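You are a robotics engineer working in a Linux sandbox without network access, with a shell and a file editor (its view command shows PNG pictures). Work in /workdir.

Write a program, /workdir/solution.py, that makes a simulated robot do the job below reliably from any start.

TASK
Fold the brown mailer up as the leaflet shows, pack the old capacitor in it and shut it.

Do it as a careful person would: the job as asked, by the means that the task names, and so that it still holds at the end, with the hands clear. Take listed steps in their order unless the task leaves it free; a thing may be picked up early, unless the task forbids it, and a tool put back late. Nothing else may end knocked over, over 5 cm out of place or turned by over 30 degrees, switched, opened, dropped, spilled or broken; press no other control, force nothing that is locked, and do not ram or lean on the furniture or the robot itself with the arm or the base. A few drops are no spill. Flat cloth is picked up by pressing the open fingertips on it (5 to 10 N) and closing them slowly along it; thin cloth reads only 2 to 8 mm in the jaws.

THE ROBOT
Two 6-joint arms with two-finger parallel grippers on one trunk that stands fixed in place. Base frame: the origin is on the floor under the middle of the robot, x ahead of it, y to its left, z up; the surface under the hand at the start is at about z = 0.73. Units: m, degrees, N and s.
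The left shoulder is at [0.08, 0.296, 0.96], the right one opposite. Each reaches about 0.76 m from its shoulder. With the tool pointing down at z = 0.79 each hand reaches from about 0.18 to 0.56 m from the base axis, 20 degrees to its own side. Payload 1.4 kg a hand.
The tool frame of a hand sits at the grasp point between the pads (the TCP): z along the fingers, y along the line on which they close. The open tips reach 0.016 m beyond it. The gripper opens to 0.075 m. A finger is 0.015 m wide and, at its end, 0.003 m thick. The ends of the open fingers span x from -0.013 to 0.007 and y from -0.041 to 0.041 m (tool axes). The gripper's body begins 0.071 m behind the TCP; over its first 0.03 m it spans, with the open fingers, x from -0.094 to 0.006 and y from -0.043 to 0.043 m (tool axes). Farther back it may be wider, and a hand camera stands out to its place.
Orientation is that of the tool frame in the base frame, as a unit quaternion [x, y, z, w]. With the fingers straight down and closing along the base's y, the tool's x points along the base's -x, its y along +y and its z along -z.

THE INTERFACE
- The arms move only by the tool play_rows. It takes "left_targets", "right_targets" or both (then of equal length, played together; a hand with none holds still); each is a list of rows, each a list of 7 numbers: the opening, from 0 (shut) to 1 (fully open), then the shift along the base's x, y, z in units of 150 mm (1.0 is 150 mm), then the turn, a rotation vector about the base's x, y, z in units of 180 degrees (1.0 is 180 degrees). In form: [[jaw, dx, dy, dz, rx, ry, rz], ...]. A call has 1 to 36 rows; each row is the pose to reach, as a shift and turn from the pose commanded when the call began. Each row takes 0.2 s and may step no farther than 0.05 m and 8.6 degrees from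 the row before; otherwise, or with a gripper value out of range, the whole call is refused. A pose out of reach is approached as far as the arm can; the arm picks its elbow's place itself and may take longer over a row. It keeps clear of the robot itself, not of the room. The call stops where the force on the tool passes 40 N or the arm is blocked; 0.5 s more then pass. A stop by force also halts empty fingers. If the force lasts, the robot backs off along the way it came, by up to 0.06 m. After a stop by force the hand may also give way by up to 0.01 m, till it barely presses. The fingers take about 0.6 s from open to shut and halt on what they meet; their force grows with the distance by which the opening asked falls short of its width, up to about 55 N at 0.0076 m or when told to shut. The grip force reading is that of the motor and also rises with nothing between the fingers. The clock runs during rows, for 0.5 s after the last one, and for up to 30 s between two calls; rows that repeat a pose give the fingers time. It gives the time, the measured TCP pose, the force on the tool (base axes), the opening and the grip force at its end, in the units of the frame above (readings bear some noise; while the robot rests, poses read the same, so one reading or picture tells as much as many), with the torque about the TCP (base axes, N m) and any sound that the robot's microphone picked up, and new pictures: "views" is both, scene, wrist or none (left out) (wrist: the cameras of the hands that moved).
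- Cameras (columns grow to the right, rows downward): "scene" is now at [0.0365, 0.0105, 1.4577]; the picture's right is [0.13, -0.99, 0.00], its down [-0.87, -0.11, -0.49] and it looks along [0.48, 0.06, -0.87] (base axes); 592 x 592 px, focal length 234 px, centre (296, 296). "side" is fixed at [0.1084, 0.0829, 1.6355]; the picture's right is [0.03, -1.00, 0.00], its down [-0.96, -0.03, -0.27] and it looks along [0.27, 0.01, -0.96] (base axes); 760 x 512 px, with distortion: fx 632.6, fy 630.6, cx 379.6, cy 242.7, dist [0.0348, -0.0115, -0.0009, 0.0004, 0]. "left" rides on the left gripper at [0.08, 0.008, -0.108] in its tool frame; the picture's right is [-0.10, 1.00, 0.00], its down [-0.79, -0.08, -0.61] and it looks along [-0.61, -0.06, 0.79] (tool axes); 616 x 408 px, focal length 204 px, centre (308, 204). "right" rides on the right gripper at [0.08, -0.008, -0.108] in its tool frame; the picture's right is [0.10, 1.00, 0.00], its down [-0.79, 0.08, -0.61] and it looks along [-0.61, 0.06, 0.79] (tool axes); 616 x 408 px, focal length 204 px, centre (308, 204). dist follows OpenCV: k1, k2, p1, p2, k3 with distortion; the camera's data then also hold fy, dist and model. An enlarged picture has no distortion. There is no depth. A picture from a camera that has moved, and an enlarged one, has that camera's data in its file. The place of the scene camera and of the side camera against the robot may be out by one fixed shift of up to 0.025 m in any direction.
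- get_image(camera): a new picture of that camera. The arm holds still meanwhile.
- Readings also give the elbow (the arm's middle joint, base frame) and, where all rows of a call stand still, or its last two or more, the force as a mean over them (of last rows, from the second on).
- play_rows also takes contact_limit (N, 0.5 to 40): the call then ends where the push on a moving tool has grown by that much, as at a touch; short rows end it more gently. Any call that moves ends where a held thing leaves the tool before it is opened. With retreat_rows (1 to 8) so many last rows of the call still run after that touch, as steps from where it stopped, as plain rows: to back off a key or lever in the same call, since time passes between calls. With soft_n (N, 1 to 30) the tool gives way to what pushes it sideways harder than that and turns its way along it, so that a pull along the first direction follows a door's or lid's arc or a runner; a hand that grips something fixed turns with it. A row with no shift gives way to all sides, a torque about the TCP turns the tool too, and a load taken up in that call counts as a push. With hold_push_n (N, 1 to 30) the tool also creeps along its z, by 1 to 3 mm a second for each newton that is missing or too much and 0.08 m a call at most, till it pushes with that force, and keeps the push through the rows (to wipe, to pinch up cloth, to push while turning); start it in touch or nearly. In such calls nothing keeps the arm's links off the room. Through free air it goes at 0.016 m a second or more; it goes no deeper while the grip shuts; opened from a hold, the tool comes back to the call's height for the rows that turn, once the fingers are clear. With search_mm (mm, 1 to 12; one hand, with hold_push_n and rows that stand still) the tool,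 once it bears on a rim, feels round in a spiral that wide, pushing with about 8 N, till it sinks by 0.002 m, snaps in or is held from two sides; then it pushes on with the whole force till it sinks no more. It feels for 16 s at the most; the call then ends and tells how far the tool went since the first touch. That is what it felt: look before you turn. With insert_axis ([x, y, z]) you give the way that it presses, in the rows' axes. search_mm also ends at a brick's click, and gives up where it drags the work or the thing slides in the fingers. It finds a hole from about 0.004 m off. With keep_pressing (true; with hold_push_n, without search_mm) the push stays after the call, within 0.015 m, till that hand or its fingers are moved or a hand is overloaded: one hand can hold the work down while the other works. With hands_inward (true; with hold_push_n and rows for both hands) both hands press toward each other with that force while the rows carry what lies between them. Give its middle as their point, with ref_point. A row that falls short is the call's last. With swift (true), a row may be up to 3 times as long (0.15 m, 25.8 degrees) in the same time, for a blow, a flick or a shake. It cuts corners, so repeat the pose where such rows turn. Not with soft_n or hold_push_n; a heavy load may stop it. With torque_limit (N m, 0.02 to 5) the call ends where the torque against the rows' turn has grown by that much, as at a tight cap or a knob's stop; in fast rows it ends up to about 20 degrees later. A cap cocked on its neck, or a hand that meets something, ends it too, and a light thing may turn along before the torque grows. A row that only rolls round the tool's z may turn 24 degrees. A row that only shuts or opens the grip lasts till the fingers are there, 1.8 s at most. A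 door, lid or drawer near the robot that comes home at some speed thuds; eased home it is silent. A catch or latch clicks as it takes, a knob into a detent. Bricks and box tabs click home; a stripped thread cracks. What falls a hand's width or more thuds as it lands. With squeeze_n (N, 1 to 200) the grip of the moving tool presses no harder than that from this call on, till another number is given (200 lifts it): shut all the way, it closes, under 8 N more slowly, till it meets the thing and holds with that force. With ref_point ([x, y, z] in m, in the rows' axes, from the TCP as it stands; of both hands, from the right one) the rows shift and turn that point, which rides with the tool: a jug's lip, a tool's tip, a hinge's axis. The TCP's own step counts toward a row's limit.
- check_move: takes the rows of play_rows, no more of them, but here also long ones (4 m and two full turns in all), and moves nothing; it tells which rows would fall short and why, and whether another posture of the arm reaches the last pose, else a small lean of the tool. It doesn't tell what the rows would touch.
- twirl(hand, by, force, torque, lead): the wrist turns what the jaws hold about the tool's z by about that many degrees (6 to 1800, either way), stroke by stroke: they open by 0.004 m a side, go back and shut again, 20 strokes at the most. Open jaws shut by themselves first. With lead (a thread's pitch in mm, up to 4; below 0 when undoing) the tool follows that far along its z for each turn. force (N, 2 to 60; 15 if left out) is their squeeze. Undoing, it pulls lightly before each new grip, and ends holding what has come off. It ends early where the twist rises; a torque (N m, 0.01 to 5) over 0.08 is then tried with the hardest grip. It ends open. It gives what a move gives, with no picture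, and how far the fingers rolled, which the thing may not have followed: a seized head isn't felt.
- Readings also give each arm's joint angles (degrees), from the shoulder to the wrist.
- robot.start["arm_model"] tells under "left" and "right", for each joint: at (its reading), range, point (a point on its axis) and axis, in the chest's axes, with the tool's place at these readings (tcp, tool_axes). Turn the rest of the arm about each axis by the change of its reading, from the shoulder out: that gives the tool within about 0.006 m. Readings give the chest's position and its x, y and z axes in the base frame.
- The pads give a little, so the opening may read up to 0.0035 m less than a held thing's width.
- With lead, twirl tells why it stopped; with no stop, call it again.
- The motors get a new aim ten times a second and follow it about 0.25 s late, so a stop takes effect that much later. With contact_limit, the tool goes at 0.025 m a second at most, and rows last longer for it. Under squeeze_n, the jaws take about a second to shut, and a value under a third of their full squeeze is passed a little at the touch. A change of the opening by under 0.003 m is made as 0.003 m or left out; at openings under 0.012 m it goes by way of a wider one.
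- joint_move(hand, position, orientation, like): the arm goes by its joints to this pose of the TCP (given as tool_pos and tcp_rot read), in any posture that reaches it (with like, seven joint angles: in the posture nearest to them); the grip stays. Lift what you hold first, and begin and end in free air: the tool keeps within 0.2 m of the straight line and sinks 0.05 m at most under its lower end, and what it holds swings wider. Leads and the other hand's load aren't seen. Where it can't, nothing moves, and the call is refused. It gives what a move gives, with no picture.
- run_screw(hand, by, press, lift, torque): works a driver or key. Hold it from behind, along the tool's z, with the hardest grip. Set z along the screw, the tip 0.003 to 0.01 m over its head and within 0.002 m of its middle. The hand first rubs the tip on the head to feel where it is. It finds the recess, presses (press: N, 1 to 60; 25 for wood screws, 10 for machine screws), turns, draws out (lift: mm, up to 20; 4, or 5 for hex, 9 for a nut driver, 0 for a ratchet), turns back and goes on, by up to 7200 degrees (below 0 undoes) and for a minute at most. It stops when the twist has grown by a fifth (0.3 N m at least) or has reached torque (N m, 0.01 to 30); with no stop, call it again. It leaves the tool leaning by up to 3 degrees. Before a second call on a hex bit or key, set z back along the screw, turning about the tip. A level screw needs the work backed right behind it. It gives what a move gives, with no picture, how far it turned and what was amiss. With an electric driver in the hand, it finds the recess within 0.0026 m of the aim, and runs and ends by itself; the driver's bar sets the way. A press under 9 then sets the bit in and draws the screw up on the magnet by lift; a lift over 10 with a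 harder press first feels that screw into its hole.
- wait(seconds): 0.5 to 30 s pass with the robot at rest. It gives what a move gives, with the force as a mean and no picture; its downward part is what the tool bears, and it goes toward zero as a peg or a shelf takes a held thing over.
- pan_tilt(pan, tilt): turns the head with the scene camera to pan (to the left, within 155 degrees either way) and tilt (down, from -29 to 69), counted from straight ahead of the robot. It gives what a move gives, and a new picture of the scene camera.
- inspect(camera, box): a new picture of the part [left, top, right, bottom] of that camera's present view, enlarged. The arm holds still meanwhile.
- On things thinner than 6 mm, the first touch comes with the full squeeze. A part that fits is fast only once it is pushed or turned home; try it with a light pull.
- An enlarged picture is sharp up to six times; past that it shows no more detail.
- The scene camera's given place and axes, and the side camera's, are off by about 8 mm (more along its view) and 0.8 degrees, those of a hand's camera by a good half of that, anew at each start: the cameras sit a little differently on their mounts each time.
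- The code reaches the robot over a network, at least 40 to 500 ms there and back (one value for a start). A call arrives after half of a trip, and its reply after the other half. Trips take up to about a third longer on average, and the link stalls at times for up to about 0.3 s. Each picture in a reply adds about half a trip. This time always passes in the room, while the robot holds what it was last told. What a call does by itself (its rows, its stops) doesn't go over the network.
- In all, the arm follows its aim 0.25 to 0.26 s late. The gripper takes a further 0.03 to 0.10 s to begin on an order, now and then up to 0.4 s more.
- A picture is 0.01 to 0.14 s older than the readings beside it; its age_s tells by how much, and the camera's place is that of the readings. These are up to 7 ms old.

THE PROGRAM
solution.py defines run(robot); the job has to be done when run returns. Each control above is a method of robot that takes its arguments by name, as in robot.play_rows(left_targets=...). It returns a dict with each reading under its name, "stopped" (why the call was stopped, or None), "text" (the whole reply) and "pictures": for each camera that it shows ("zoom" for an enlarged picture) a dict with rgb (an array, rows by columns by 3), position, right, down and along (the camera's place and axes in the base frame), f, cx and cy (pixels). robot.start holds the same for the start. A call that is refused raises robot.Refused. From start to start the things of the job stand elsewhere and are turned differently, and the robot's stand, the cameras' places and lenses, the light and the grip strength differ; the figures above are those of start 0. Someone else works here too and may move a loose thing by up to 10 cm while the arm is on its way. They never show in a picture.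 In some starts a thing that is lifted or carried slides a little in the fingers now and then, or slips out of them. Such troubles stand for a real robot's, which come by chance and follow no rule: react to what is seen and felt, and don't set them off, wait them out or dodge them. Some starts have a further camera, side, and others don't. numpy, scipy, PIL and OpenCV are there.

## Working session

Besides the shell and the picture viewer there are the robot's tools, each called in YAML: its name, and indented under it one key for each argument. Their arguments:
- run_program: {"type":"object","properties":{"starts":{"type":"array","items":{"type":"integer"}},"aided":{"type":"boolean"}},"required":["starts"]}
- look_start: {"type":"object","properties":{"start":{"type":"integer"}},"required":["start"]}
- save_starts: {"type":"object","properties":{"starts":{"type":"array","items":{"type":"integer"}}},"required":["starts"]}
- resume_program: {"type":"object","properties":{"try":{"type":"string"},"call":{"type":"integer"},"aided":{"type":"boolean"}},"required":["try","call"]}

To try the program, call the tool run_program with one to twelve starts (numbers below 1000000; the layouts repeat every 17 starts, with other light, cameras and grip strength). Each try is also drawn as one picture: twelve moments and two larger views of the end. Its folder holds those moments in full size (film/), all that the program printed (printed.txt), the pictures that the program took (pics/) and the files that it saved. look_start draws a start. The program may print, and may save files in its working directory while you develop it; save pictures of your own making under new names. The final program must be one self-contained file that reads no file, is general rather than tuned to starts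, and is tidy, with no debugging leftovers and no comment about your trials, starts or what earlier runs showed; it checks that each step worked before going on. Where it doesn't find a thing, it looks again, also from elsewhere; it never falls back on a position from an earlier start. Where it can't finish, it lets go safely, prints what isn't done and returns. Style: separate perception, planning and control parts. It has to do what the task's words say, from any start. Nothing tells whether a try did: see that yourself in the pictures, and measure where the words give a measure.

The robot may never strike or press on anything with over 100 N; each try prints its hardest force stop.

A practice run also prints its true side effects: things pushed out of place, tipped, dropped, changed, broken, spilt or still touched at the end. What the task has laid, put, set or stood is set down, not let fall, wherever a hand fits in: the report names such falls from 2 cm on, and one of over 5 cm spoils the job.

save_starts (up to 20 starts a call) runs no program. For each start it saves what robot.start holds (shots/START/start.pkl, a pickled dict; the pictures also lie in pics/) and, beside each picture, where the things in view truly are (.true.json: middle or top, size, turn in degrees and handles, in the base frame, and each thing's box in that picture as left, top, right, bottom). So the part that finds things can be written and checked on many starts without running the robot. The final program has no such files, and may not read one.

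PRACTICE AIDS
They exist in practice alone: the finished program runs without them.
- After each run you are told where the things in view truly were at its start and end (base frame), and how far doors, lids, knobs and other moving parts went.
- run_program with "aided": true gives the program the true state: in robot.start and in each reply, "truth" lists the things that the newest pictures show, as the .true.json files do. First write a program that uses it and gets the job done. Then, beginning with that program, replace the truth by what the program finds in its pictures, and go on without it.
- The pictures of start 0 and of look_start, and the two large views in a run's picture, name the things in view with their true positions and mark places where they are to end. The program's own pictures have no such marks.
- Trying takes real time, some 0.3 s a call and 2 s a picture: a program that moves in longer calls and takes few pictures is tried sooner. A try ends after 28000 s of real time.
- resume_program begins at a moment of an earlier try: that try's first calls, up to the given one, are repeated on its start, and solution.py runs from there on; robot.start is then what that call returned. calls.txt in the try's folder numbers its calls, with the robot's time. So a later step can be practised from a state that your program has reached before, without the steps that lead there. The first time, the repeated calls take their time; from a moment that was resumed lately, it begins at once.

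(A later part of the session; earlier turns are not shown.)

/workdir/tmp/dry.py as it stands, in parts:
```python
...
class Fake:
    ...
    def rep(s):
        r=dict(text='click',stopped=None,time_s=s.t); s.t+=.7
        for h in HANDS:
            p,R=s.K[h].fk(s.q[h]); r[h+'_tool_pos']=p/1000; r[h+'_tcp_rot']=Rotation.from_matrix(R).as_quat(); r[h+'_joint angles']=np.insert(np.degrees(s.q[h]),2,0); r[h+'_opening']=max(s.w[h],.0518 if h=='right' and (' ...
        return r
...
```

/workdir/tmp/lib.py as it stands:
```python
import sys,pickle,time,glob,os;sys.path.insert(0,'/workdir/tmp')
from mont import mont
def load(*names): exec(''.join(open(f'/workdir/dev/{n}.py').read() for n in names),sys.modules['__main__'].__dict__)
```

```bash
cd /workdir; cat dev/job.py dev/sense.py dev/dbg.py dev/crease.py
```

```text
def uncurled(B): return [flap for flap in INNER.values() if flap.angle(B.angles) < 12]
def curlable(B):
    """the flat side flaps that may be curled where the mailer lies"""
    least = -3 if is_near(B.f, B.stations[0], 40, 15) else 1 if is_near(B.f, B.stations[1], 28, 9) else 6
    return [flap for flap in uncurled(B) if best_stroke(B, flap, B.f, things=clutter(B))[0] >= least]
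def route_of_mailer(B):
    """the stations that the mailer has yet to go to"""
    curling, walls, rest = B.stations
    if B.angles['back'] > 80 or any(B.angles[ear] > 40 for ear in EARS): return [rest]
    later = set(uncurled(B)) - set(curlable(B))
    return [walls, rest] if all(best_stroke(B, flap, walls)[0] >= 5 for flap in later) else [curling, walls, rest]
def clear_the_way(B):
    """the step that takes the capacitor out of the way of the mailer and the right hand, if it is in it"""
    goals = route_of_mailer(B); first = [] if is_near(B.f, goals[0], 30, 10) else plan_slide(B, B.f, goals[0], ())[3] or []
    frames = [B.f] + first + goals + [f for a, b in zip(goals, goals[1:]) for f in ways_between(a, b)[0][1]]; up = {**B.angles, 'front': 90, 'back': 90}; P = outline(B.angles)
    keys = [goals[-1].key(k) for k in raise_side(up, 1).keys('in')]
    if len(goals) > 1: keys += [goals[-2].key(k) for k in raise_back(B.angles, TILTS['back']).keys()[:8]]
    score, tilt, place = parking(B, np.vstack([f.out(P) for f in frames]), keys); debug('parking', round(score)); B.cleared = B.can if score < -8 or not tilt else place
    if tilt and score >= -8: return 'moving the capacitor aside', lambda: park(B, tilt, place)
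def bring(B, goal):
    """the next step in sliding the mailer to a station"""
    score, flap, frames, _ = plan_slide(B, B.f, goal, () if B.packed else clutter(B)); debug('bring', goal.t[:2], goal.yaw, round(score)); need(flap, 'the mailer cannot be slid to where the hands reach it')
    if flap.angle(B.angles) < STEEP: return 'curling a flap', lambda: curl(B, flap)
    return 'sliding the mailer', lambda: slide(B, flap, frames)
def push(B, make, T=None, **kw): return lambda: perform(B, fitted(B, make, T, **kw) if T else make())
def wall_step(B):
    """the next step in raising the front and back walls"""
    A = B.angles
    if A['back'] > 86: return None
    if not B.cleared or norm(B.cleared.t - B.can.t) > 20:
        if step := clear_the_way(B): return step
    for flap in curlable(B): return 'curling a flap', lambda: curl(B, flap)
    goal = route_of_mailer(B)[0]
    if (goal is B.stations[0] or not is_near(B.f, goal, 28, 9)) and A['back'] < 40: return bring(B, goal)
    if A['front'] < 86 and A['back'] < 40: return 'raising the front wall', lambda: curl(B, FRONT, 140 if A['front'] < 66 else 155)
    if A['tuck'] < 15 and A['back'] < 20: return 'curling a flap', lambda: curl(B, TUCK)
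    return 'raising the back wall', push(B, lambda T: raise_back(A, T), TILTS['back'])
EARS = [(kind, s) for s in (-1, 1) for kind in ('back ear', 'front ear')]
def side_step(B):
    """the next step in folding in the ears and rolling the sides over them"""
    A = B.angles; todo = [s for s in (1, -1) if not locked(A, s)]
    raised = any(A['outer', s] > 30 for s in todo)
    if not B.packed and not is_near(B.f, B.stations[2], 30 if raised else 20, 9 if raised else 6): return bring(B, B.stations[2])
    if not todo: return None
    for ear in EARS:
        if A[ear] < 72 and A['outer', ear[1]] < 30: return 'folding the ears', push(B, lambda T: fold_ear(A, ear, T), TILTS[ear[0]])
    for wall in ('front', 'back'):
        if not 79 < A[wall] < 89 and len(todo) == 2 and B.tries['setting the walls upright'] < 3 + 2 * B.tries['rolling the sides']: return 'setting the walls upright', push(B, lambda: nudge(A, wall))
    s = todo[0]
    if A['outer', s] < 30 and INNER[s].angle(A) < 85: return 'raising the sides', push(B, lambda: raise_side(A, s))
    return 'rolling the sides', push(B, lambda: RollSide(A, s))
def lid_step(B):
    """the next step in packing the capacitor and shutting the lid"""
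    A = B.angles
    if not B.packed: return 'packing the capacitor', lambda: pack(B)
    if A['lid'] > 88 or A['lid'] > 84 and B.tries['pressing the lid home']: return None
    if A['lid'] > 72: return 'pressing the lid home', push(B, lambda: press_lid(A))
    x, y, _ = B.f.into(B.can.t)
    for s in (-1, 1):
        if A['wing', s] < 80 and A['lid'] < 30: return 'folding the wings', push(B, lambda T: FoldWing(A, s, T), {**TILTS['wing'], 'hold': (s * x, y) + TILTS['wing']['hold'][2:]})
    if A['tuck'] < 48 and A['lid'] < 30: return 'folding the tuck flap', push(B, lambda T: fold_tuck(A, T), TILTS['fold tuck'], tip=48)
    return 'shutting the lid', push(B, lambda: shut_lid(A, TILTS['shut']))
TRIES = {'curling a flap': 14, 'sliding the mailer': 10, 'raising the front wall': 8, 'folding the ears': 9, 'setting the walls upright': 15, 'rolling the sides': 6, 'folding the wings': 5}
def back_off(B):
    """let go of whatever the hands hold or press, and draw them back"""
    if B.held is not None:
        try: still_held(B); put_back(B)
        except Failed as why: debug('  putting back:', why); B.held = None
    for h in sorted(HANDS, key=lambda h: h != B.busy):
        a = B.A[h]; key = a.now(); w = min(OPEN, a.opening + 14 * (a.opening > 1.5))
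        if key.p[2] > TABLE + 200: continue
        for way in (UP - key.R[:, 2], UP, a.inward(key.p)):
            try: reach(B, h, *[free_key(key.p + d * way / norm(way), key.R, w) for d in (0, 1, 70)], step=12); break
            except Failed as why: debug('  backing off:', why)
        a.adrift = True
def work(B, phase):
    while step := phase(B):
        what, act = step; B.tries[what] += 1; need(B.tries[what] <= TRIES.get(what, 4), what); debug_step(B, what)
        try: act()
        except Failed as why: debug('FAILED', why); back_off(B)
        sense(B)
def get_ready(B):
    for attempts_left in (2, 1, 0):
        try: return calibrate(B)
        except Failed as why: debug('FAILED', why); need(attempts_left, why)
def run(robot):
    B = debug_bot(robot); B.tries = Counter(); B.cleared = None
    try:
        if not B.stations: get_ready(B)
        sense(B)
        for phase in (wall_step, side_step, lid_step)[B.phase:]: work(B, phase); B.phase += 1
    except Failed as why:
        print('Not done:', why)
    finally: debug_end(B)
def sight(B, camera, P, margin=25):
    """an enlarged picture of the points P, prepared for fitting the mailer"""
    view = look(B, camera, P, margin)
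    if camera in HANDS: return view.prepare(blind_spots(view, B.A[camera].now()), 1.5)
    return view.prepare(blind_spots(view, balls=[arm_balls(a)[0] for a in B.A.values()]), .3)
def extent(B): return B.f.out(np.vstack([box_cloud(B.angles)[::9], box_cloud({**B.angles, **dict.fromkeys(B.loose, 20)})[::9]]))
def square(centre, half): return centre + half * np.array([(1, 1, 0), (1, -1, 0), (-1, 1, 0), (-1, -1, 0)])
def hands_aside(B):
    for h in HANDS: move(B, h, ASIDE[h])
    B.call('wait', seconds=.5)
def seek_mailer(B):
    """the rough frame of a mailer that is not where it was expected"""
    hands_aside(B); views = [sight(B, 'scene', square(vec(480, 60, TABLE), 420), 0)]
    guesses = [Shape(Frame(t, B.f.yaw + turn), B.angles) for t in [B.f.t, *square(B.f.t, 90)] for turn in range(0, 360, 30)]
    guesses = [slide_onto(shape, views, (40,)) for shape in guesses]; guesses.sort(key=lambda shape: -shape.overlap(views))
    return max((slide_onto(shape, views) for shape in guesses[:8]), key=lambda shape: shape.overlap(views)).frame
def locate_mailer(B):
    """look at the mailer with all three cameras; gives the scene camera's view"""
    for attempt in range(3):
        if attempt: B.f = seek_mailer(B)
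        if attempt == 2: B.loose = set(CREASES)
        home(B, B.busy); home(B); DBG.fresh.clear(); B.call('wait', seconds=.5); DBG.prior = dict(f=plain(B.f), angles=dict(B.angles), loose=set(B.loose))
        views = [sight(B, camera, extent(B)) for camera in (*HANDS, 'scene')]; shape = fit_mailer(views, B.f, B.angles, B.loose); log_fit(B, shape, views)
        if shape.agreement(views) > .45: B.f, B.angles, B.loose = shape.frame, shape.angles, set(); return views[-1]
    raise Failed('the mailer is not to be recognised')
def can_near(view, place, reach):
    can = find_label(view, Frame(vec(*place[:2], TABLE)), reach, range(0, 180, 5))
    return can and find_label(view, can, 6, range(-4, 5))
def seek_can(B, *places):
    """the capacitor, looked for at the given places and then all over the table"""
    bright = find_can(look_at_table(B))
    for place in [*places, *([bright.t] if bright else []), *[vec(x, y, TABLE) for y in (-200, -420, 20, 240) for x in (310, 530)]]:
        if can := can_near(look(B, 'scene', square(place, 160), 0), place, 120): return can
    need(bright, 'the capacitor is not to be seen'); return bright
def locate_can(B):
    """the capacitor outside the mailer, or just packed; it counts as unmoved while an arm hides its place"""
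    view = sight(B, 'scene', square(B.lay, 160), 0)
    if can := can_near(view, B.lay, 110): return can
    if B.can and (lookup(view.card, view.project(B.can.out(CAN))[None], 0) == 0).any(): debug('   (can hidden)'); return B.can
    hands_aside(B); debug('   (seeking can)'); return seek_can(B, B.lay)
def sense(B):
    """bring what is known of the mailer and the capacitor up to date"""
    before = B.f; view = locate_mailer(B)
    if B.packed: B.can = B.angles['lid'] < 30 and can_near(view, B.f.t, 35) or Frame(B.f.out(before.into(B.can.t)), B.f.yaw)
    else: B.can = locate_can(B); B.lay = B.can.t; B.packed = all(locked(B.angles, s) for s in (1, -1)) and bool((abs(B.f.into(B.can.t)[:2]) < (45, 30)).all())
    log_sense(B)
def confirm(B):
    """make sure that the mailer has not been moved since it was last looked at"""
    views = [sight(B, 'scene', extent(B), 45)]; shape = Shape(B.f, B.angles); moved = slide_onto(shape, views, (16, 8, 4))
    debug(f'   confirm {shape.agreement(views):.2f} {moved.agreement(views):.2f} {norm(moved.frame.t - B.f.t):.0f} {wrap(moved.frame.yaw - B.f.yaw):.0f}')
    need(is_near(moved.frame, B.f, 9, 5) or shape.agreement(views) > max(.15, moved.agreement(views) - .2), 'the mailer has been moved')
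def can_from_hand(B):
    """the capacitor as the right hand's camera sees it from just above; None if it has been moved"""
    B.call('wait', seconds=.5); seen = find_label(look(B, 'right', B.can.out(CAN * (1.8, 3, 1)), 10), B.can, 20, range(-14, 15, 2))
    debug(f'   label {DBG.score:.2f}', seen and (fmt(B.can.into(seen.t), 1), round(seen.yaw - B.can.yaw)))
    return seen if seen and is_near(seen, B.can, 14, 11) else None
import pickle, time, traceback
np.set_printoptions(precision=1, suppress=True, linewidth=200)
NAMES = {'front': 'front wall', 'back': 'back wall', 'lid': 'lid', 'tuck': 'tuck flap'}
for s_, n_ in ((1, 'right'), (-1, 'left')):
    for a_, b_ in (('front ear', 'front ear'), ('back ear', 'back ear'), ('outer', 'outer wall'), ('top', 'wall top'), ('inner', 'inner wall'), ('wing', 'lid wing')): NAMES[a_, s_] = f'{n_} {b_}'
SHORT = {k: ''.join(w[0] for w in n.split()) for k, n in NAMES.items()}
class DBG: log = None; T = {}; fresh = {}; shown = {}; calls = 0; data = []; states = {}; t0 = time.time(); step = ''; B = None; map = Frame(); kept = []; fits = 0
def debug(*a):
    DBG.log = DBG.log or open('log.txt', 'w'); print(*a, file=DBG.log, flush=True)
def fmt(v, n=0): return ','.join(f'{round(float(x), n) + 0:.{n}f}' for x in v)
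_note = Bot.note
def note(s, r):
    DBG.calls += 1
    if 'truth' in r: T = {t['name'].replace('brown mailer', '').strip(): t for t in r['truth']}; DBG.T.update(T); DBG.fresh.update(T); DBG.latest = T
    return _note(s, r)
Bot.note = note
def true_frame(T):
    P = [(0, 0)] * ('' in T); Q = [T['']['centre'][:2]] if '' in T else []
    for n, p in (('front wall', (0, -54)), ('back wall', (0, 54)), ('right outer wall', (93.3, 0)), ('left outer wall', (-93.3, 0))):
        if n in T: P.append(p); Q.append(T[n]['pivot'][:2])
    if len(P) < 3: t = DBG.T['']; return Frame(vec(*(np.array(t['centre'][:2]) * 1000), TABLE), t['yaw'])
    P = np.array(P, float); Q = np.array(Q) * 1000; p, q = P - P.mean(0), Q - Q.mean(0)
    yaw = np.degrees(np.arctan2((p[:, 0] * q[:, 1] - p[:, 1] * q[:, 0]).sum(), (p * q).sum()))
    if '' in T: yaw = T['']['yaw'] + np.clip(wrap(yaw - T['']['yaw']), -.5, .5)
    return Frame(vec(*(Q.mean(0) - Rz(yaw)[:2, :2] @ P.mean(0)), TABLE), yaw)
def true_can():
    t = DBG.T['old capacitor']; f = Frame(vec(*(np.array(t['centre'][:2]) * 1000), t['foot_top_z'][0] * 1000), t['yaw']); return Frame(f.out((-6, 0, 0)), f.yaw)
def debug_keep(view, camera, pic): DBG.kept = DBG.kept[-5:] + [dict(camera=camera, pos=view.pos, axes=view.axes, f=pic['f'], cx=pic['cx'], cy=pic['cy'], png=cv2.imencode('.png', pic['rgb'])[1])]
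def changes():
    now = {k: DBG.T[n]['now'] for k, n in NAMES.items() if n in DBG.T}; o = ' '.join(f'{SHORT[k]}={a:.0f}' for k, a in now.items() if abs(a - DBG.shown.get(k, 0)) > 1.5)
    DBG.shown.update({k: a for k, a in now.items() if abs(a - DBG.shown.get(k, 0)) > 1.5}); return o
def show(B, tag, h=None):
    o = tag
    if h:
        a = B.A[h]; p = B.tip(h, a.key.at); o += f' p {fmt(p)} e {fmt(p - B.f.into(a.key.p))} F {fmt(B.f.R.T @ a.force(a.key.at))}' + (f' w {a.opening:.0f}' if a.opening > .6 else '')
    if DBG.T:
        o += ' | ' + changes(); t = DBG.T['']; d = B.f.into(DBG.map.out(np.array(t['centre']) * 1000)); dy = wrap(t['yaw'] + DBG.map.yaw - B.f.yaw)
        if norm(d[:2]) > 2.5 or abs(dy) > 1.5 or t['tilt'] > 1: o += f" box {fmt(d)} y{dy:.0f} t{t['tilt']}"
    debug(o + f" @{B.last['time_s']:.0f}")
def say(s, B, t):
    h = s.h; p = B.tip(h, s.at)
    debug(f'    {t}: w {B.A[h].opening:.1f} gf {B.last[h + "_grasp_force"]} lean {s.lean(B):.1f} d {(p - s.e) @ s.flap.n:.1f}/{s.d:.0f} z {p[2]:.1f}', changes())
def debug_check(B, P):
    out = {}
    for name in P.stages:
        q, m, C = loaded(B.A[P.hand].reach, P.keys(name), B.f); hold = P.far if name in ('open', 'turn', 'press', 'out') and hasattr(P, 'far') else P.hold
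        table, body = room_gap(B.room, C); v = [m.min(), table.min(), body.min() - 30]
        if hold: _, mh, H = loaded(B.A[P.other].reach, [hold, lifted(hold, 40, UP)], B.f); v += [mh.min(), arms_gap(C, H[:1]).min() - 30]
        if min(v) < 3: out[name] = fmt(v)
    if out: debug('  tight', out)
def debug_step(B, what): DBG.step = what; DBG.before = dict(B.angles), (B.f.t, B.f.yaw); debug(f'## {what} call {DBG.calls} @{B.last["time_s"]:.0f}')
def plain(f): return f and (f.t, f.yaw)
def save_state(B):
    DBG.states[round(B.last['time_s'], 1)] = dict(errors={h: a.errors for h, a in B.A.items()}, head=B.head, room=B.room.__dict__, f=plain(B.f), can=plain(B.can), angles=dict(B.angles), packed=B.packed, phase=B.phase, scene=B.pics['scene'],
        A={h: (a.qc, a.goal, a.slip, dict(a.key.__dict__), a.jaw, a.adrift) for h, a in B.A.items()}, T=dict(DBG.T), map=plain(DBG.map))
    pickle.dump(dict(start=DBG.start, states=DBG.states), open('states.pkl', 'wb'))
_correct = Arm.correct
def correct(s, errors): s.errors = np.array(errors); _correct(s, errors)
Arm.correct = correct
def debug_bot(robot):
    if robot.start['time_s'] < 1: DBG.start = dict(robot.start); B = Bot(robot); B.phase = 0; return B
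    now = robot.start; D = pickle.load(open(f"/workdir/runs/{open('/workdir/resume.txt').read().strip()}/states.pkl", 'rb')); S = D['states'][min(D['states'], key=lambda k: abs(k - now['time_s']))]
    robot.start = DBG.start = D['start']; B = Bot(robot); DBG.T.update(S['T']); B.call('wait', seconds=.5); B.pics['scene'] = S['scene']; B.head = S['head']; B.room.__dict__.update(S['room'])
    B.f = Frame(*S['f']); B.can = Frame(*S['can']); B.lay = B.can.t; DBG.map = Frame(*S['map']); B.angles = S['angles']; B.packed = S['packed']; B.phase = S['phase']; B.stations = stations(B)
    for h, a in B.A.items():
        a.correct(S['errors'][h]); a.reach = Reach(a); a.qc, a.goal, a.slip, k, a.jaw, a.adrift = S['A'][h]; a.key = Key(); a.key.__dict__.update(k)
    return B
def debug_end(B):
    debug(traceback.format_exc()[-1500:] if __import__('sys').exc_info()[0] else 'end'); print(f"t {B.last['time_s']:.0f} real {time.time() - DBG.t0:.0f}", dict(B.tries).values(), ' '.join(f'{SHORT[k]}={a:.0f}' for k, a in B.angles.items()))
def mapped(f): return Frame(DBG.map.out(f.t - (0, 0, 0)), f.yaw + DBG.map.yaw)
def debug_map(B):
    if DBG.T: t = true_frame(DBG.T); m = Frame(ZERO, wrap(B.f.yaw - t.yaw)); DBG.map = Frame(B.f.t - m.out(t.t), m.yaw); debug('gauge', fmt(B.f.t - t.t, 1), f'{m.yaw:.1f}')
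def log_fit(B, shape, views):
    fresh = DBG.fresh; truth = dict(f=plain(mapped(true_frame(fresh))), tilt=DBG.T['']['tilt'], angles={k: DBG.T[n]['now'] for k, n in NAMES.items() if n in fresh}, can=plain(mapped(true_can()))) if DBG.T else None
    with open('data.pkl', 'ab') as out:
        pickle.dump(dict(step=DBG.step, prior=DBG.prior, truth=truth, views=DBG.kept[-3:], time=B.last['time_s'], got=(plain(shape.frame), dict(shape.angles)),
            hands={h: (a.now().p, a.now().R, a.opening, arm_balls(a)[0]) for h, a in B.A.items()}), out)
    DBG.fit = f'#{DBG.fits} ag {shape.agreement(views):.2f}'; DBG.fits += 1
    if truth:
        f = Frame(*truth['f']); bad = [f'{SHORT[k]}={a:.0f}' for k, a in truth['angles'].items() if abs(a - shape.angles[k]) > (4 if k in ('front', 'back', 'lid', 'tuck') else 9)]
        if not is_near(f, shape.frame, 3, 1.2): bad.append(f'pos {fmt(f.into(shape.frame.t)[:2])} y{wrap(shape.frame.yaw - f.yaw):.1f}')
        if bad: DBG.fit += ' TRUE ' + ' '.join(bad)
    if shape.agreement(views) <= .45: debug('   poor fit', DBG.fit)
def log_sense(B):
    off = f' CAN OFF {fmt(B.can.t - mapped(true_can()).t)}' if DBG.T and norm((B.can.t - mapped(true_can()).t)[:2]) > 8 else ''
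    save_state(B); debug(f'   = {fmt(B.f.t[:2])} yaw {B.f.yaw:.1f} can {fmt(B.can.t[:2])} {B.can.yaw:.0f}', ' '.join(f'{SHORT[k]}={a:.0f}' for k, a in B.angles.items() if abs(a) > 3), f'call {DBG.calls}', DBG.fit + off)
def jaw_for(theta, lean, d, L):
    """opening at which the outer finger holds the flap at theta"""
    a = theta - lean
    if a <= 90: return L * cosd(a) + 1.5 * sind(a) + d * cosd(lean) - 3 * sind(lean)
    return (d * sind(theta) - 1) / sind(a)
def sprung(theta): return max(0., .6 * (theta - 11))
class Flap:
    def __init__(s, creases, spots, head, L, press, squeeze): s.creases = creases; s.spots = [vec(*p, 0) for p in spots]; s.head = head; s.n = Rz(head) @ X; s.L = L; s.P = press; s.C = squeeze
    def angle(s, angles): return sum(angles[c] for c in s.creases)
FRONT = Flap(['front'], [(-45, -54), (45, -54)], 90, 51.2, 26, 22)
TUCK = Flap(['tuck'], [(-25, 209.8), (25, 209.8)], -90, 45.2, 25, 22)
INNER = {s: Flap([('top', s), ('inner', s)], [(s * 148, 0)], 90 + 90 * s, 53, 23, 15) for s in (1, -1)}
STEEP = 37
class Straddle:
    """the open jaws over a flap: the inner finger pins the blank, the outer one stands beyond the flap's edge"""
    TOP = 40; askew = 0.
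    def __init__(s, flap, h, e, beta, flip, th0, most=54):
        s.flap = flap; s.h = h; s.e = e; s.beta = beta; s.flip = flip; s.th0 = th0
        R = s.R(0); s.at = (0 if beta == 0 else 6 if R[2, 0] < 0 else -7, np.sign(R[:, 1] @ flap.n), 16)
        s.d = min(OPEN - flap.L * cosd(th0) - 4.5, most); s.p = e + s.d * flap.n + 3 * UP
        s.P = flap.P if th0 < STEEP else min(flap.P, 22); s.side = .4 if th0 < STEEP else .2
    def R(s, lean): return grip(s.flap.head, lean + s.askew, s.beta, s.flip)
    def carried(s, lean): return lean + np.degrees(np.arcsin(min(1, sind(s.th0) + s.d * sind(lean) / s.flap.L)))
    def key(s, lean, theta=None, bite=0, w=None, up=0, F=1):
        return Key(s.p + up * UP, s.R(lean), w or min(OPEN, jaw_for(theta, lean, s.d, s.flap.L)), F * s.P * (s.flap.n * s.side * (F >= 1) - UP), s.at, bite=bite)
    def pinch(s, w=0., up=0., F=4): return Key(s.e + (3 + up) * UP, s.R(0), w, -F * UP, (s.at[0], 0, 16), ZERO)
    def outline(s, hard=False): return [s.key(0, w=OPEN, up=80, F=0), s.key(-3, w=OPEN), s.key(s.TOP / 2, s.carried(s.TOP / 2)), s.key(s.TOP, s.carried(s.TOP), F=1.35 if hard else 1)]
    def landing(s): return [s.key(0, w=OPEN, up=80, F=0), s.key(0, w=OPEN, F=.5)]
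    def feet(s): return np.array([s.p, s.p - (OPEN + 3) * s.flap.n])
    def lean(s, B): return -np.degrees(np.arcsin(B.axes(s.h)[2, 1] * s.at[1]))
    def land(s, B, lean, F):
        travel(B, s.h, s.key(lean, w=OPEN, up=80, F=0)); confirm(B)
        B.go(s.h, *[s.key(lean, w=OPEN, up=u, F=0) for u in (s.flap.L * sind(s.th0) + 20, 6, 2, -2)], s.key(lean, w=OPEN, F=.1), s.key(lean, w=OPEN, F=F), step=10)
    def stroke(s, B, goal=0):
        first = s.th0 < 15; f = s.flap; h = s.h
        s.land(B, -4 if first else 0, .99); slipped = False
        if first: say(s, B, 'land'); s.askew = np.clip(s.lean(B) + 2.3, -2.5, 3)
        if s.th0 < STEEP:
            def held(l):
                k = s.key(l, s.carried(max(l, 0)), 14)
                if first: k.bite = k.w - f.L + 3
                return k
            C = f.C * min(1.36, 1 + .12 * B.slips[f]) if first else f.C * .65; l0 = -3 if first else 0
            B.go(h, *[held(l0)] * 4, squeeze_n=C); say(s, B, 'shut')
            B.go(h, *[held(l) for l in (l0 / 3, 2, 6, 10)]); say(s, B, 10)
            B.go(h, *[held(l) for l in (14, 18, 22, 26)], squeeze_n=C * .65 if first else f.C * .56); say(s, B, 26)
            slipped = first and B.A[h].opening < f.L - 1 and B.last[h + '_grasp_force'] < 3
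            t = s.carried(s.TOP); B.go(h, *[held(l) for l in np.linspace(30, s.TOP, 4)], squeeze_n=max(6, f.C * .32)); say(s, B, f'top {t:.0f}')
            back = [held(l) for l in np.linspace(s.TOP, s.TOP * .45, 6)]
        else:
            t = s.th0 + 50
            B.go(h, *[s.key(l, s.th0 + 50 * l / s.TOP) for l in np.linspace(0, s.TOP, 10)], squeeze_n=35); say(s, B, f'top {t:.0f} w {B.A[h].key.w:.1f}')
            t = max(t, min(goal, 145)); B.go(h, s.key(s.TOP, t), s.key(s.TOP, t), step=2); say(s, B, f'to {t} w {B.A[h].key.w:.1f}')
            if goal > 150:
                for u in (155, 165, 172): B.go(h, *[s.key(s.TOP, u, F=1.35)] * 2, step=2); say(s, B, f'to {u} w {B.A[h].key.w:.1f}')
                t = 161
            back = [s.key(s.TOP, 135), s.key(s.TOP * .6, w=OPEN)] if t > 140 else [s.key(s.TOP * .6, w=OPEN)]
        B.go(h, *back, s.key(s.TOP * .3, w=OPEN), s.key(0, w=OPEN, F=0), step=3, turn=4); B.go(h, s.key(0, w=OPEN, up=80, F=0))
        B.slips[f] += slipped; need(not slipped, 'the finger slipped off the flap')
        return sprung(t)
    def grab(s, B):
        s.land(B, 0, .5); B.go(s.h, s.pinch(F=10), s.pinch(), step=3, squeeze_n=25); shut_jaws(B, s.h); say(s, B, 'grab')
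def straddles(flap, th0, most=54):
    return [Straddle(flap, h, e, beta, flip, th0, most) for h in HANDS for e in flap.spots for beta in range(-40, 41, 10) for flip in (1, -1)]
def standing(angles, flap):
    """points of the raised panels other than the flap"""
    up = [n for n, (R, t) in placements(angles).items() if R[2, 2] < .99 and n not in flap.creases and PANELS[n][0] not in flap.creases]
    return box_cloud(angles, up) if up else None
def footing(B, k, frame):
    """margin of the fingertips from the table's edges; low for a hand pose like one that has failed there"""
    alike = [abs(k.beta - other.beta) for other, where in B.mishaps if (other.flap, other.h, other.flip) == (k.flap, k.h, k.flip) and other.e is k.e and is_near(frame, where, 30, 12)]
    blame = sum(max(0, 2 - d / 15) for d in alike); return min(B.room.on_table(frame.out(k.feet())).min() - 5, 2 - 2 * blame if blame else 99)
def is_near(a, b, mm, degrees): return norm(a.t - b.t) < mm and abs(wrap(a.yaw - b.yaw)) < degrees
def best_stroke(B, flap, frame, hard=False, things=None):
    cloud = standing(B.angles, flap)
    return max(((min(rate(B, k.h, k.outline(hard), frame, cloud, things=things), footing(B, k, frame), 12) - abs(k.beta) / 15, k) for k in straddles(flap, flap.angle(B.angles))), key=lambda o: o[0])
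def curl(B, flap, goal=0):
    score, k = best_stroke(B, flap, B.f, goal > 150, clutter(B)); debug('stroke', flap.creases[0], f'{k.th0:.0f}->{goal}', k.h, k.e[:2], k.beta, k.flip, f'score {score:.0f}')
    need(score > -4, 'no hand reaches a flap'); make_way(B, k.h, [B.f.key(key) for key in k.outline()]); B.loose = set(flap.creases); B.busy = k.h
    B.mishaps.append((k, B.f)); rest = k.stroke(B, goal); B.mishaps.pop()
    B.angles[flap.creases[-1]] = rest - sum(B.angles[c] for c in flap.creases[:-1])
```

```bash
cd /workdir; sed -i "s/r\[h+'_grasp_force'\]=0/r[h+'_grasp_force']=10/" tmp/dry.py; cd tmp; (OMP_NUM_THREADS=1 timeout 550 python3 dry.py 0 1 2 3 4 5 6 7 8 > d_a.txt 2>&1 &); OMP_NUM_THREADS=1 timeout 550 python3 dry.py 14 9 10 11 12 13 15 16 > d_b.txt 2>&1; sleep 20; cat d_a.txt d_b.txt | cut -c1-250
```

```text
0 t 1103 real 14 dict_values([1, 5, 8, 4, 1, 4, 2, 2, 2, 1, 2, 1, 1]) fw=85 bw=85 l=91 tf=87 rfe=88 rbe=88 row=90 rwt=90 riw=90 rlw=88 lfe=88 lbe=88 low=90 lwt=90 liw=90 llw=88
1 t 1037 real 18 dict_values([1, 5, 5, 4, 1, 4, 2, 2, 2, 1, 2, 1, 1]) fw=85 bw=85 l=91 tf=87 rfe=88 rbe=88 row=90 rwt=90 riw=90 rlw=88 lfe=88 lbe=88 low=90 lwt=90 liw=90 llw=88
2 Not done: sliding the mailer
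t 403 real 10 dict_values([1, 3, 11]) fw=42 bw=0 l=0 tf=0 rfe=0 rbe=0 row=0 rwt=0 riw=21 rlw=0 lfe=0 lbe=0 low=0 lwt=0 liw=0 llw=0
3 t 1018 real 13 dict_values([1, 5, 6, 2, 1, 4, 2, 2, 2, 1, 2, 1, 1]) fw=85 bw=85 l=91 tf=87 rfe=88 rbe=88 row=90 rwt=90 riw=90 rlw=88 lfe=88 lbe=88 low=90 lwt=90 liw=90 llw=88
4 t 956 real 11 dict_values([1, 5, 4, 2, 1, 4, 2, 2, 2, 1, 2, 1, 1]) fw=85 bw=85 l=91 tf=87 rfe=88 rbe=88 row=90 rwt=90 riw=90 rlw=88 lfe=88 lbe=88 low=90 lwt=90 liw=90 llw=88
5 t 1039 real 13 dict_values([1, 5, 4, 4, 1, 4, 2, 2, 2, 1, 2, 1, 1]) fw=85 bw=85 l=91 tf=87 rfe=88 rbe=88 row=90 rwt=90 riw=90 rlw=88 lfe=88 lbe=88 low=90 lwt=90 liw=90 llw=88
6 t 985 real 13 dict_values([1, 5, 4, 4, 1, 4, 2, 2, 2, 1, 2, 1, 1]) fw=85 bw=85 l=91 tf=87 rfe=88 rbe=88 row=90 rwt=90 riw=90 rlw=88 lfe=88 lbe=88 low=90 lwt=90 liw=90 llw=88
7 t 1103 real 16 dict_values([1, 5, 8, 4, 1, 4, 2, 2, 2, 1, 2, 1, 1]) fw=85 bw=85 l=91 tf=87 rfe=88 rbe=88 row=90 rwt=90 riw=90 rlw=88 lfe=88 lbe=88 low=90 lwt=90 liw=90 llw=88
8 14 t 987 real 11 dict_values([1, 5, 4, 2, 1, 4, 2, 2, 2, 1, 2, 1, 1]) fw=85 bw=85 l=91 tf=87 rfe=88 rbe=88 row=90 rwt=90 riw=90 rlw=88 lfe=88 lbe=88 low=90 lwt=90 liw=90 llw=88
9 Not done: sliding the mailer
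t 353 real 10 dict_values([1, 3, 11]) fw=42 bw=0 l=0 tf=0 rfe=0 rbe=0 row=0 rwt=0 riw=0 rlw=0 lfe=0 lbe=0 low=0 lwt=0 liw=21 llw=0
10 t 1036 real 11 dict_values([1, 5, 4, 4, 1, 4, 2, 2, 2, 1, 2, 1, 1]) fw=85 bw=85 l=91 tf=87 rfe=88 rbe=88 row=90 rwt=90 riw=90 rlw=88 lfe=88 lbe=88 low=90 lwt=90 liw=90 llw=88
11 t 999 real 12 dict_values([1, 7, 3, 2, 1, 4, 2, 2, 2, 1, 2, 1, 1]) fw=85 bw=85 l=91 tf=87 rfe=88 rbe=88 row=90 rwt=90 riw=90 rlw=88 lfe=88 lbe=88 low=90 lwt=90 liw=90 llw=88
12 t 991 real 11 dict_values([1, 5, 3, 4, 1, 4, 2, 2, 2, 1, 2, 1, 1]) fw=85 bw=85 l=91 tf=87 rfe=88 rbe=88 row=90 rwt=90 riw=90 rlw=88 lfe=88 lbe=88 low=90 lwt=90 liw=90 llw=88
13 t 946 real 12 dict_values([1, 5, 3, 2, 1, 4, 2, 2, 2, 1, 2, 1, 1]) fw=85 bw=85 l=91 tf=87 rfe=88 rbe=88 row=90 rwt=90 riw=90 rlw=88 lfe=88 lbe=88 low=90 lwt=90 liw=90 llw=88
15 t 923 real 11 dict_values([1, 5, 3, 2, 1, 4, 2, 2, 2, 1, 2, 1, 1]) fw=85 bw=85 l=91 tf=87 rfe=88 rbe=88 row=90 rwt=90 riw=90 rlw=88 lfe=88 lbe=88 low=90 lwt=90 liw=90 llw=88
16 t 1029 real 22 dict_values([1, 7, 4, 2, 1, 4, 2, 2, 2, 1, 2, 1, 1]) fw=85 bw=85 l=91 tf=87 rfe=88 rbe=88 row=90 rwt=90 riw=90 rlw=88 lfe=88 lbe=88 low=90 lwt=90 liw=90 llw=88
```

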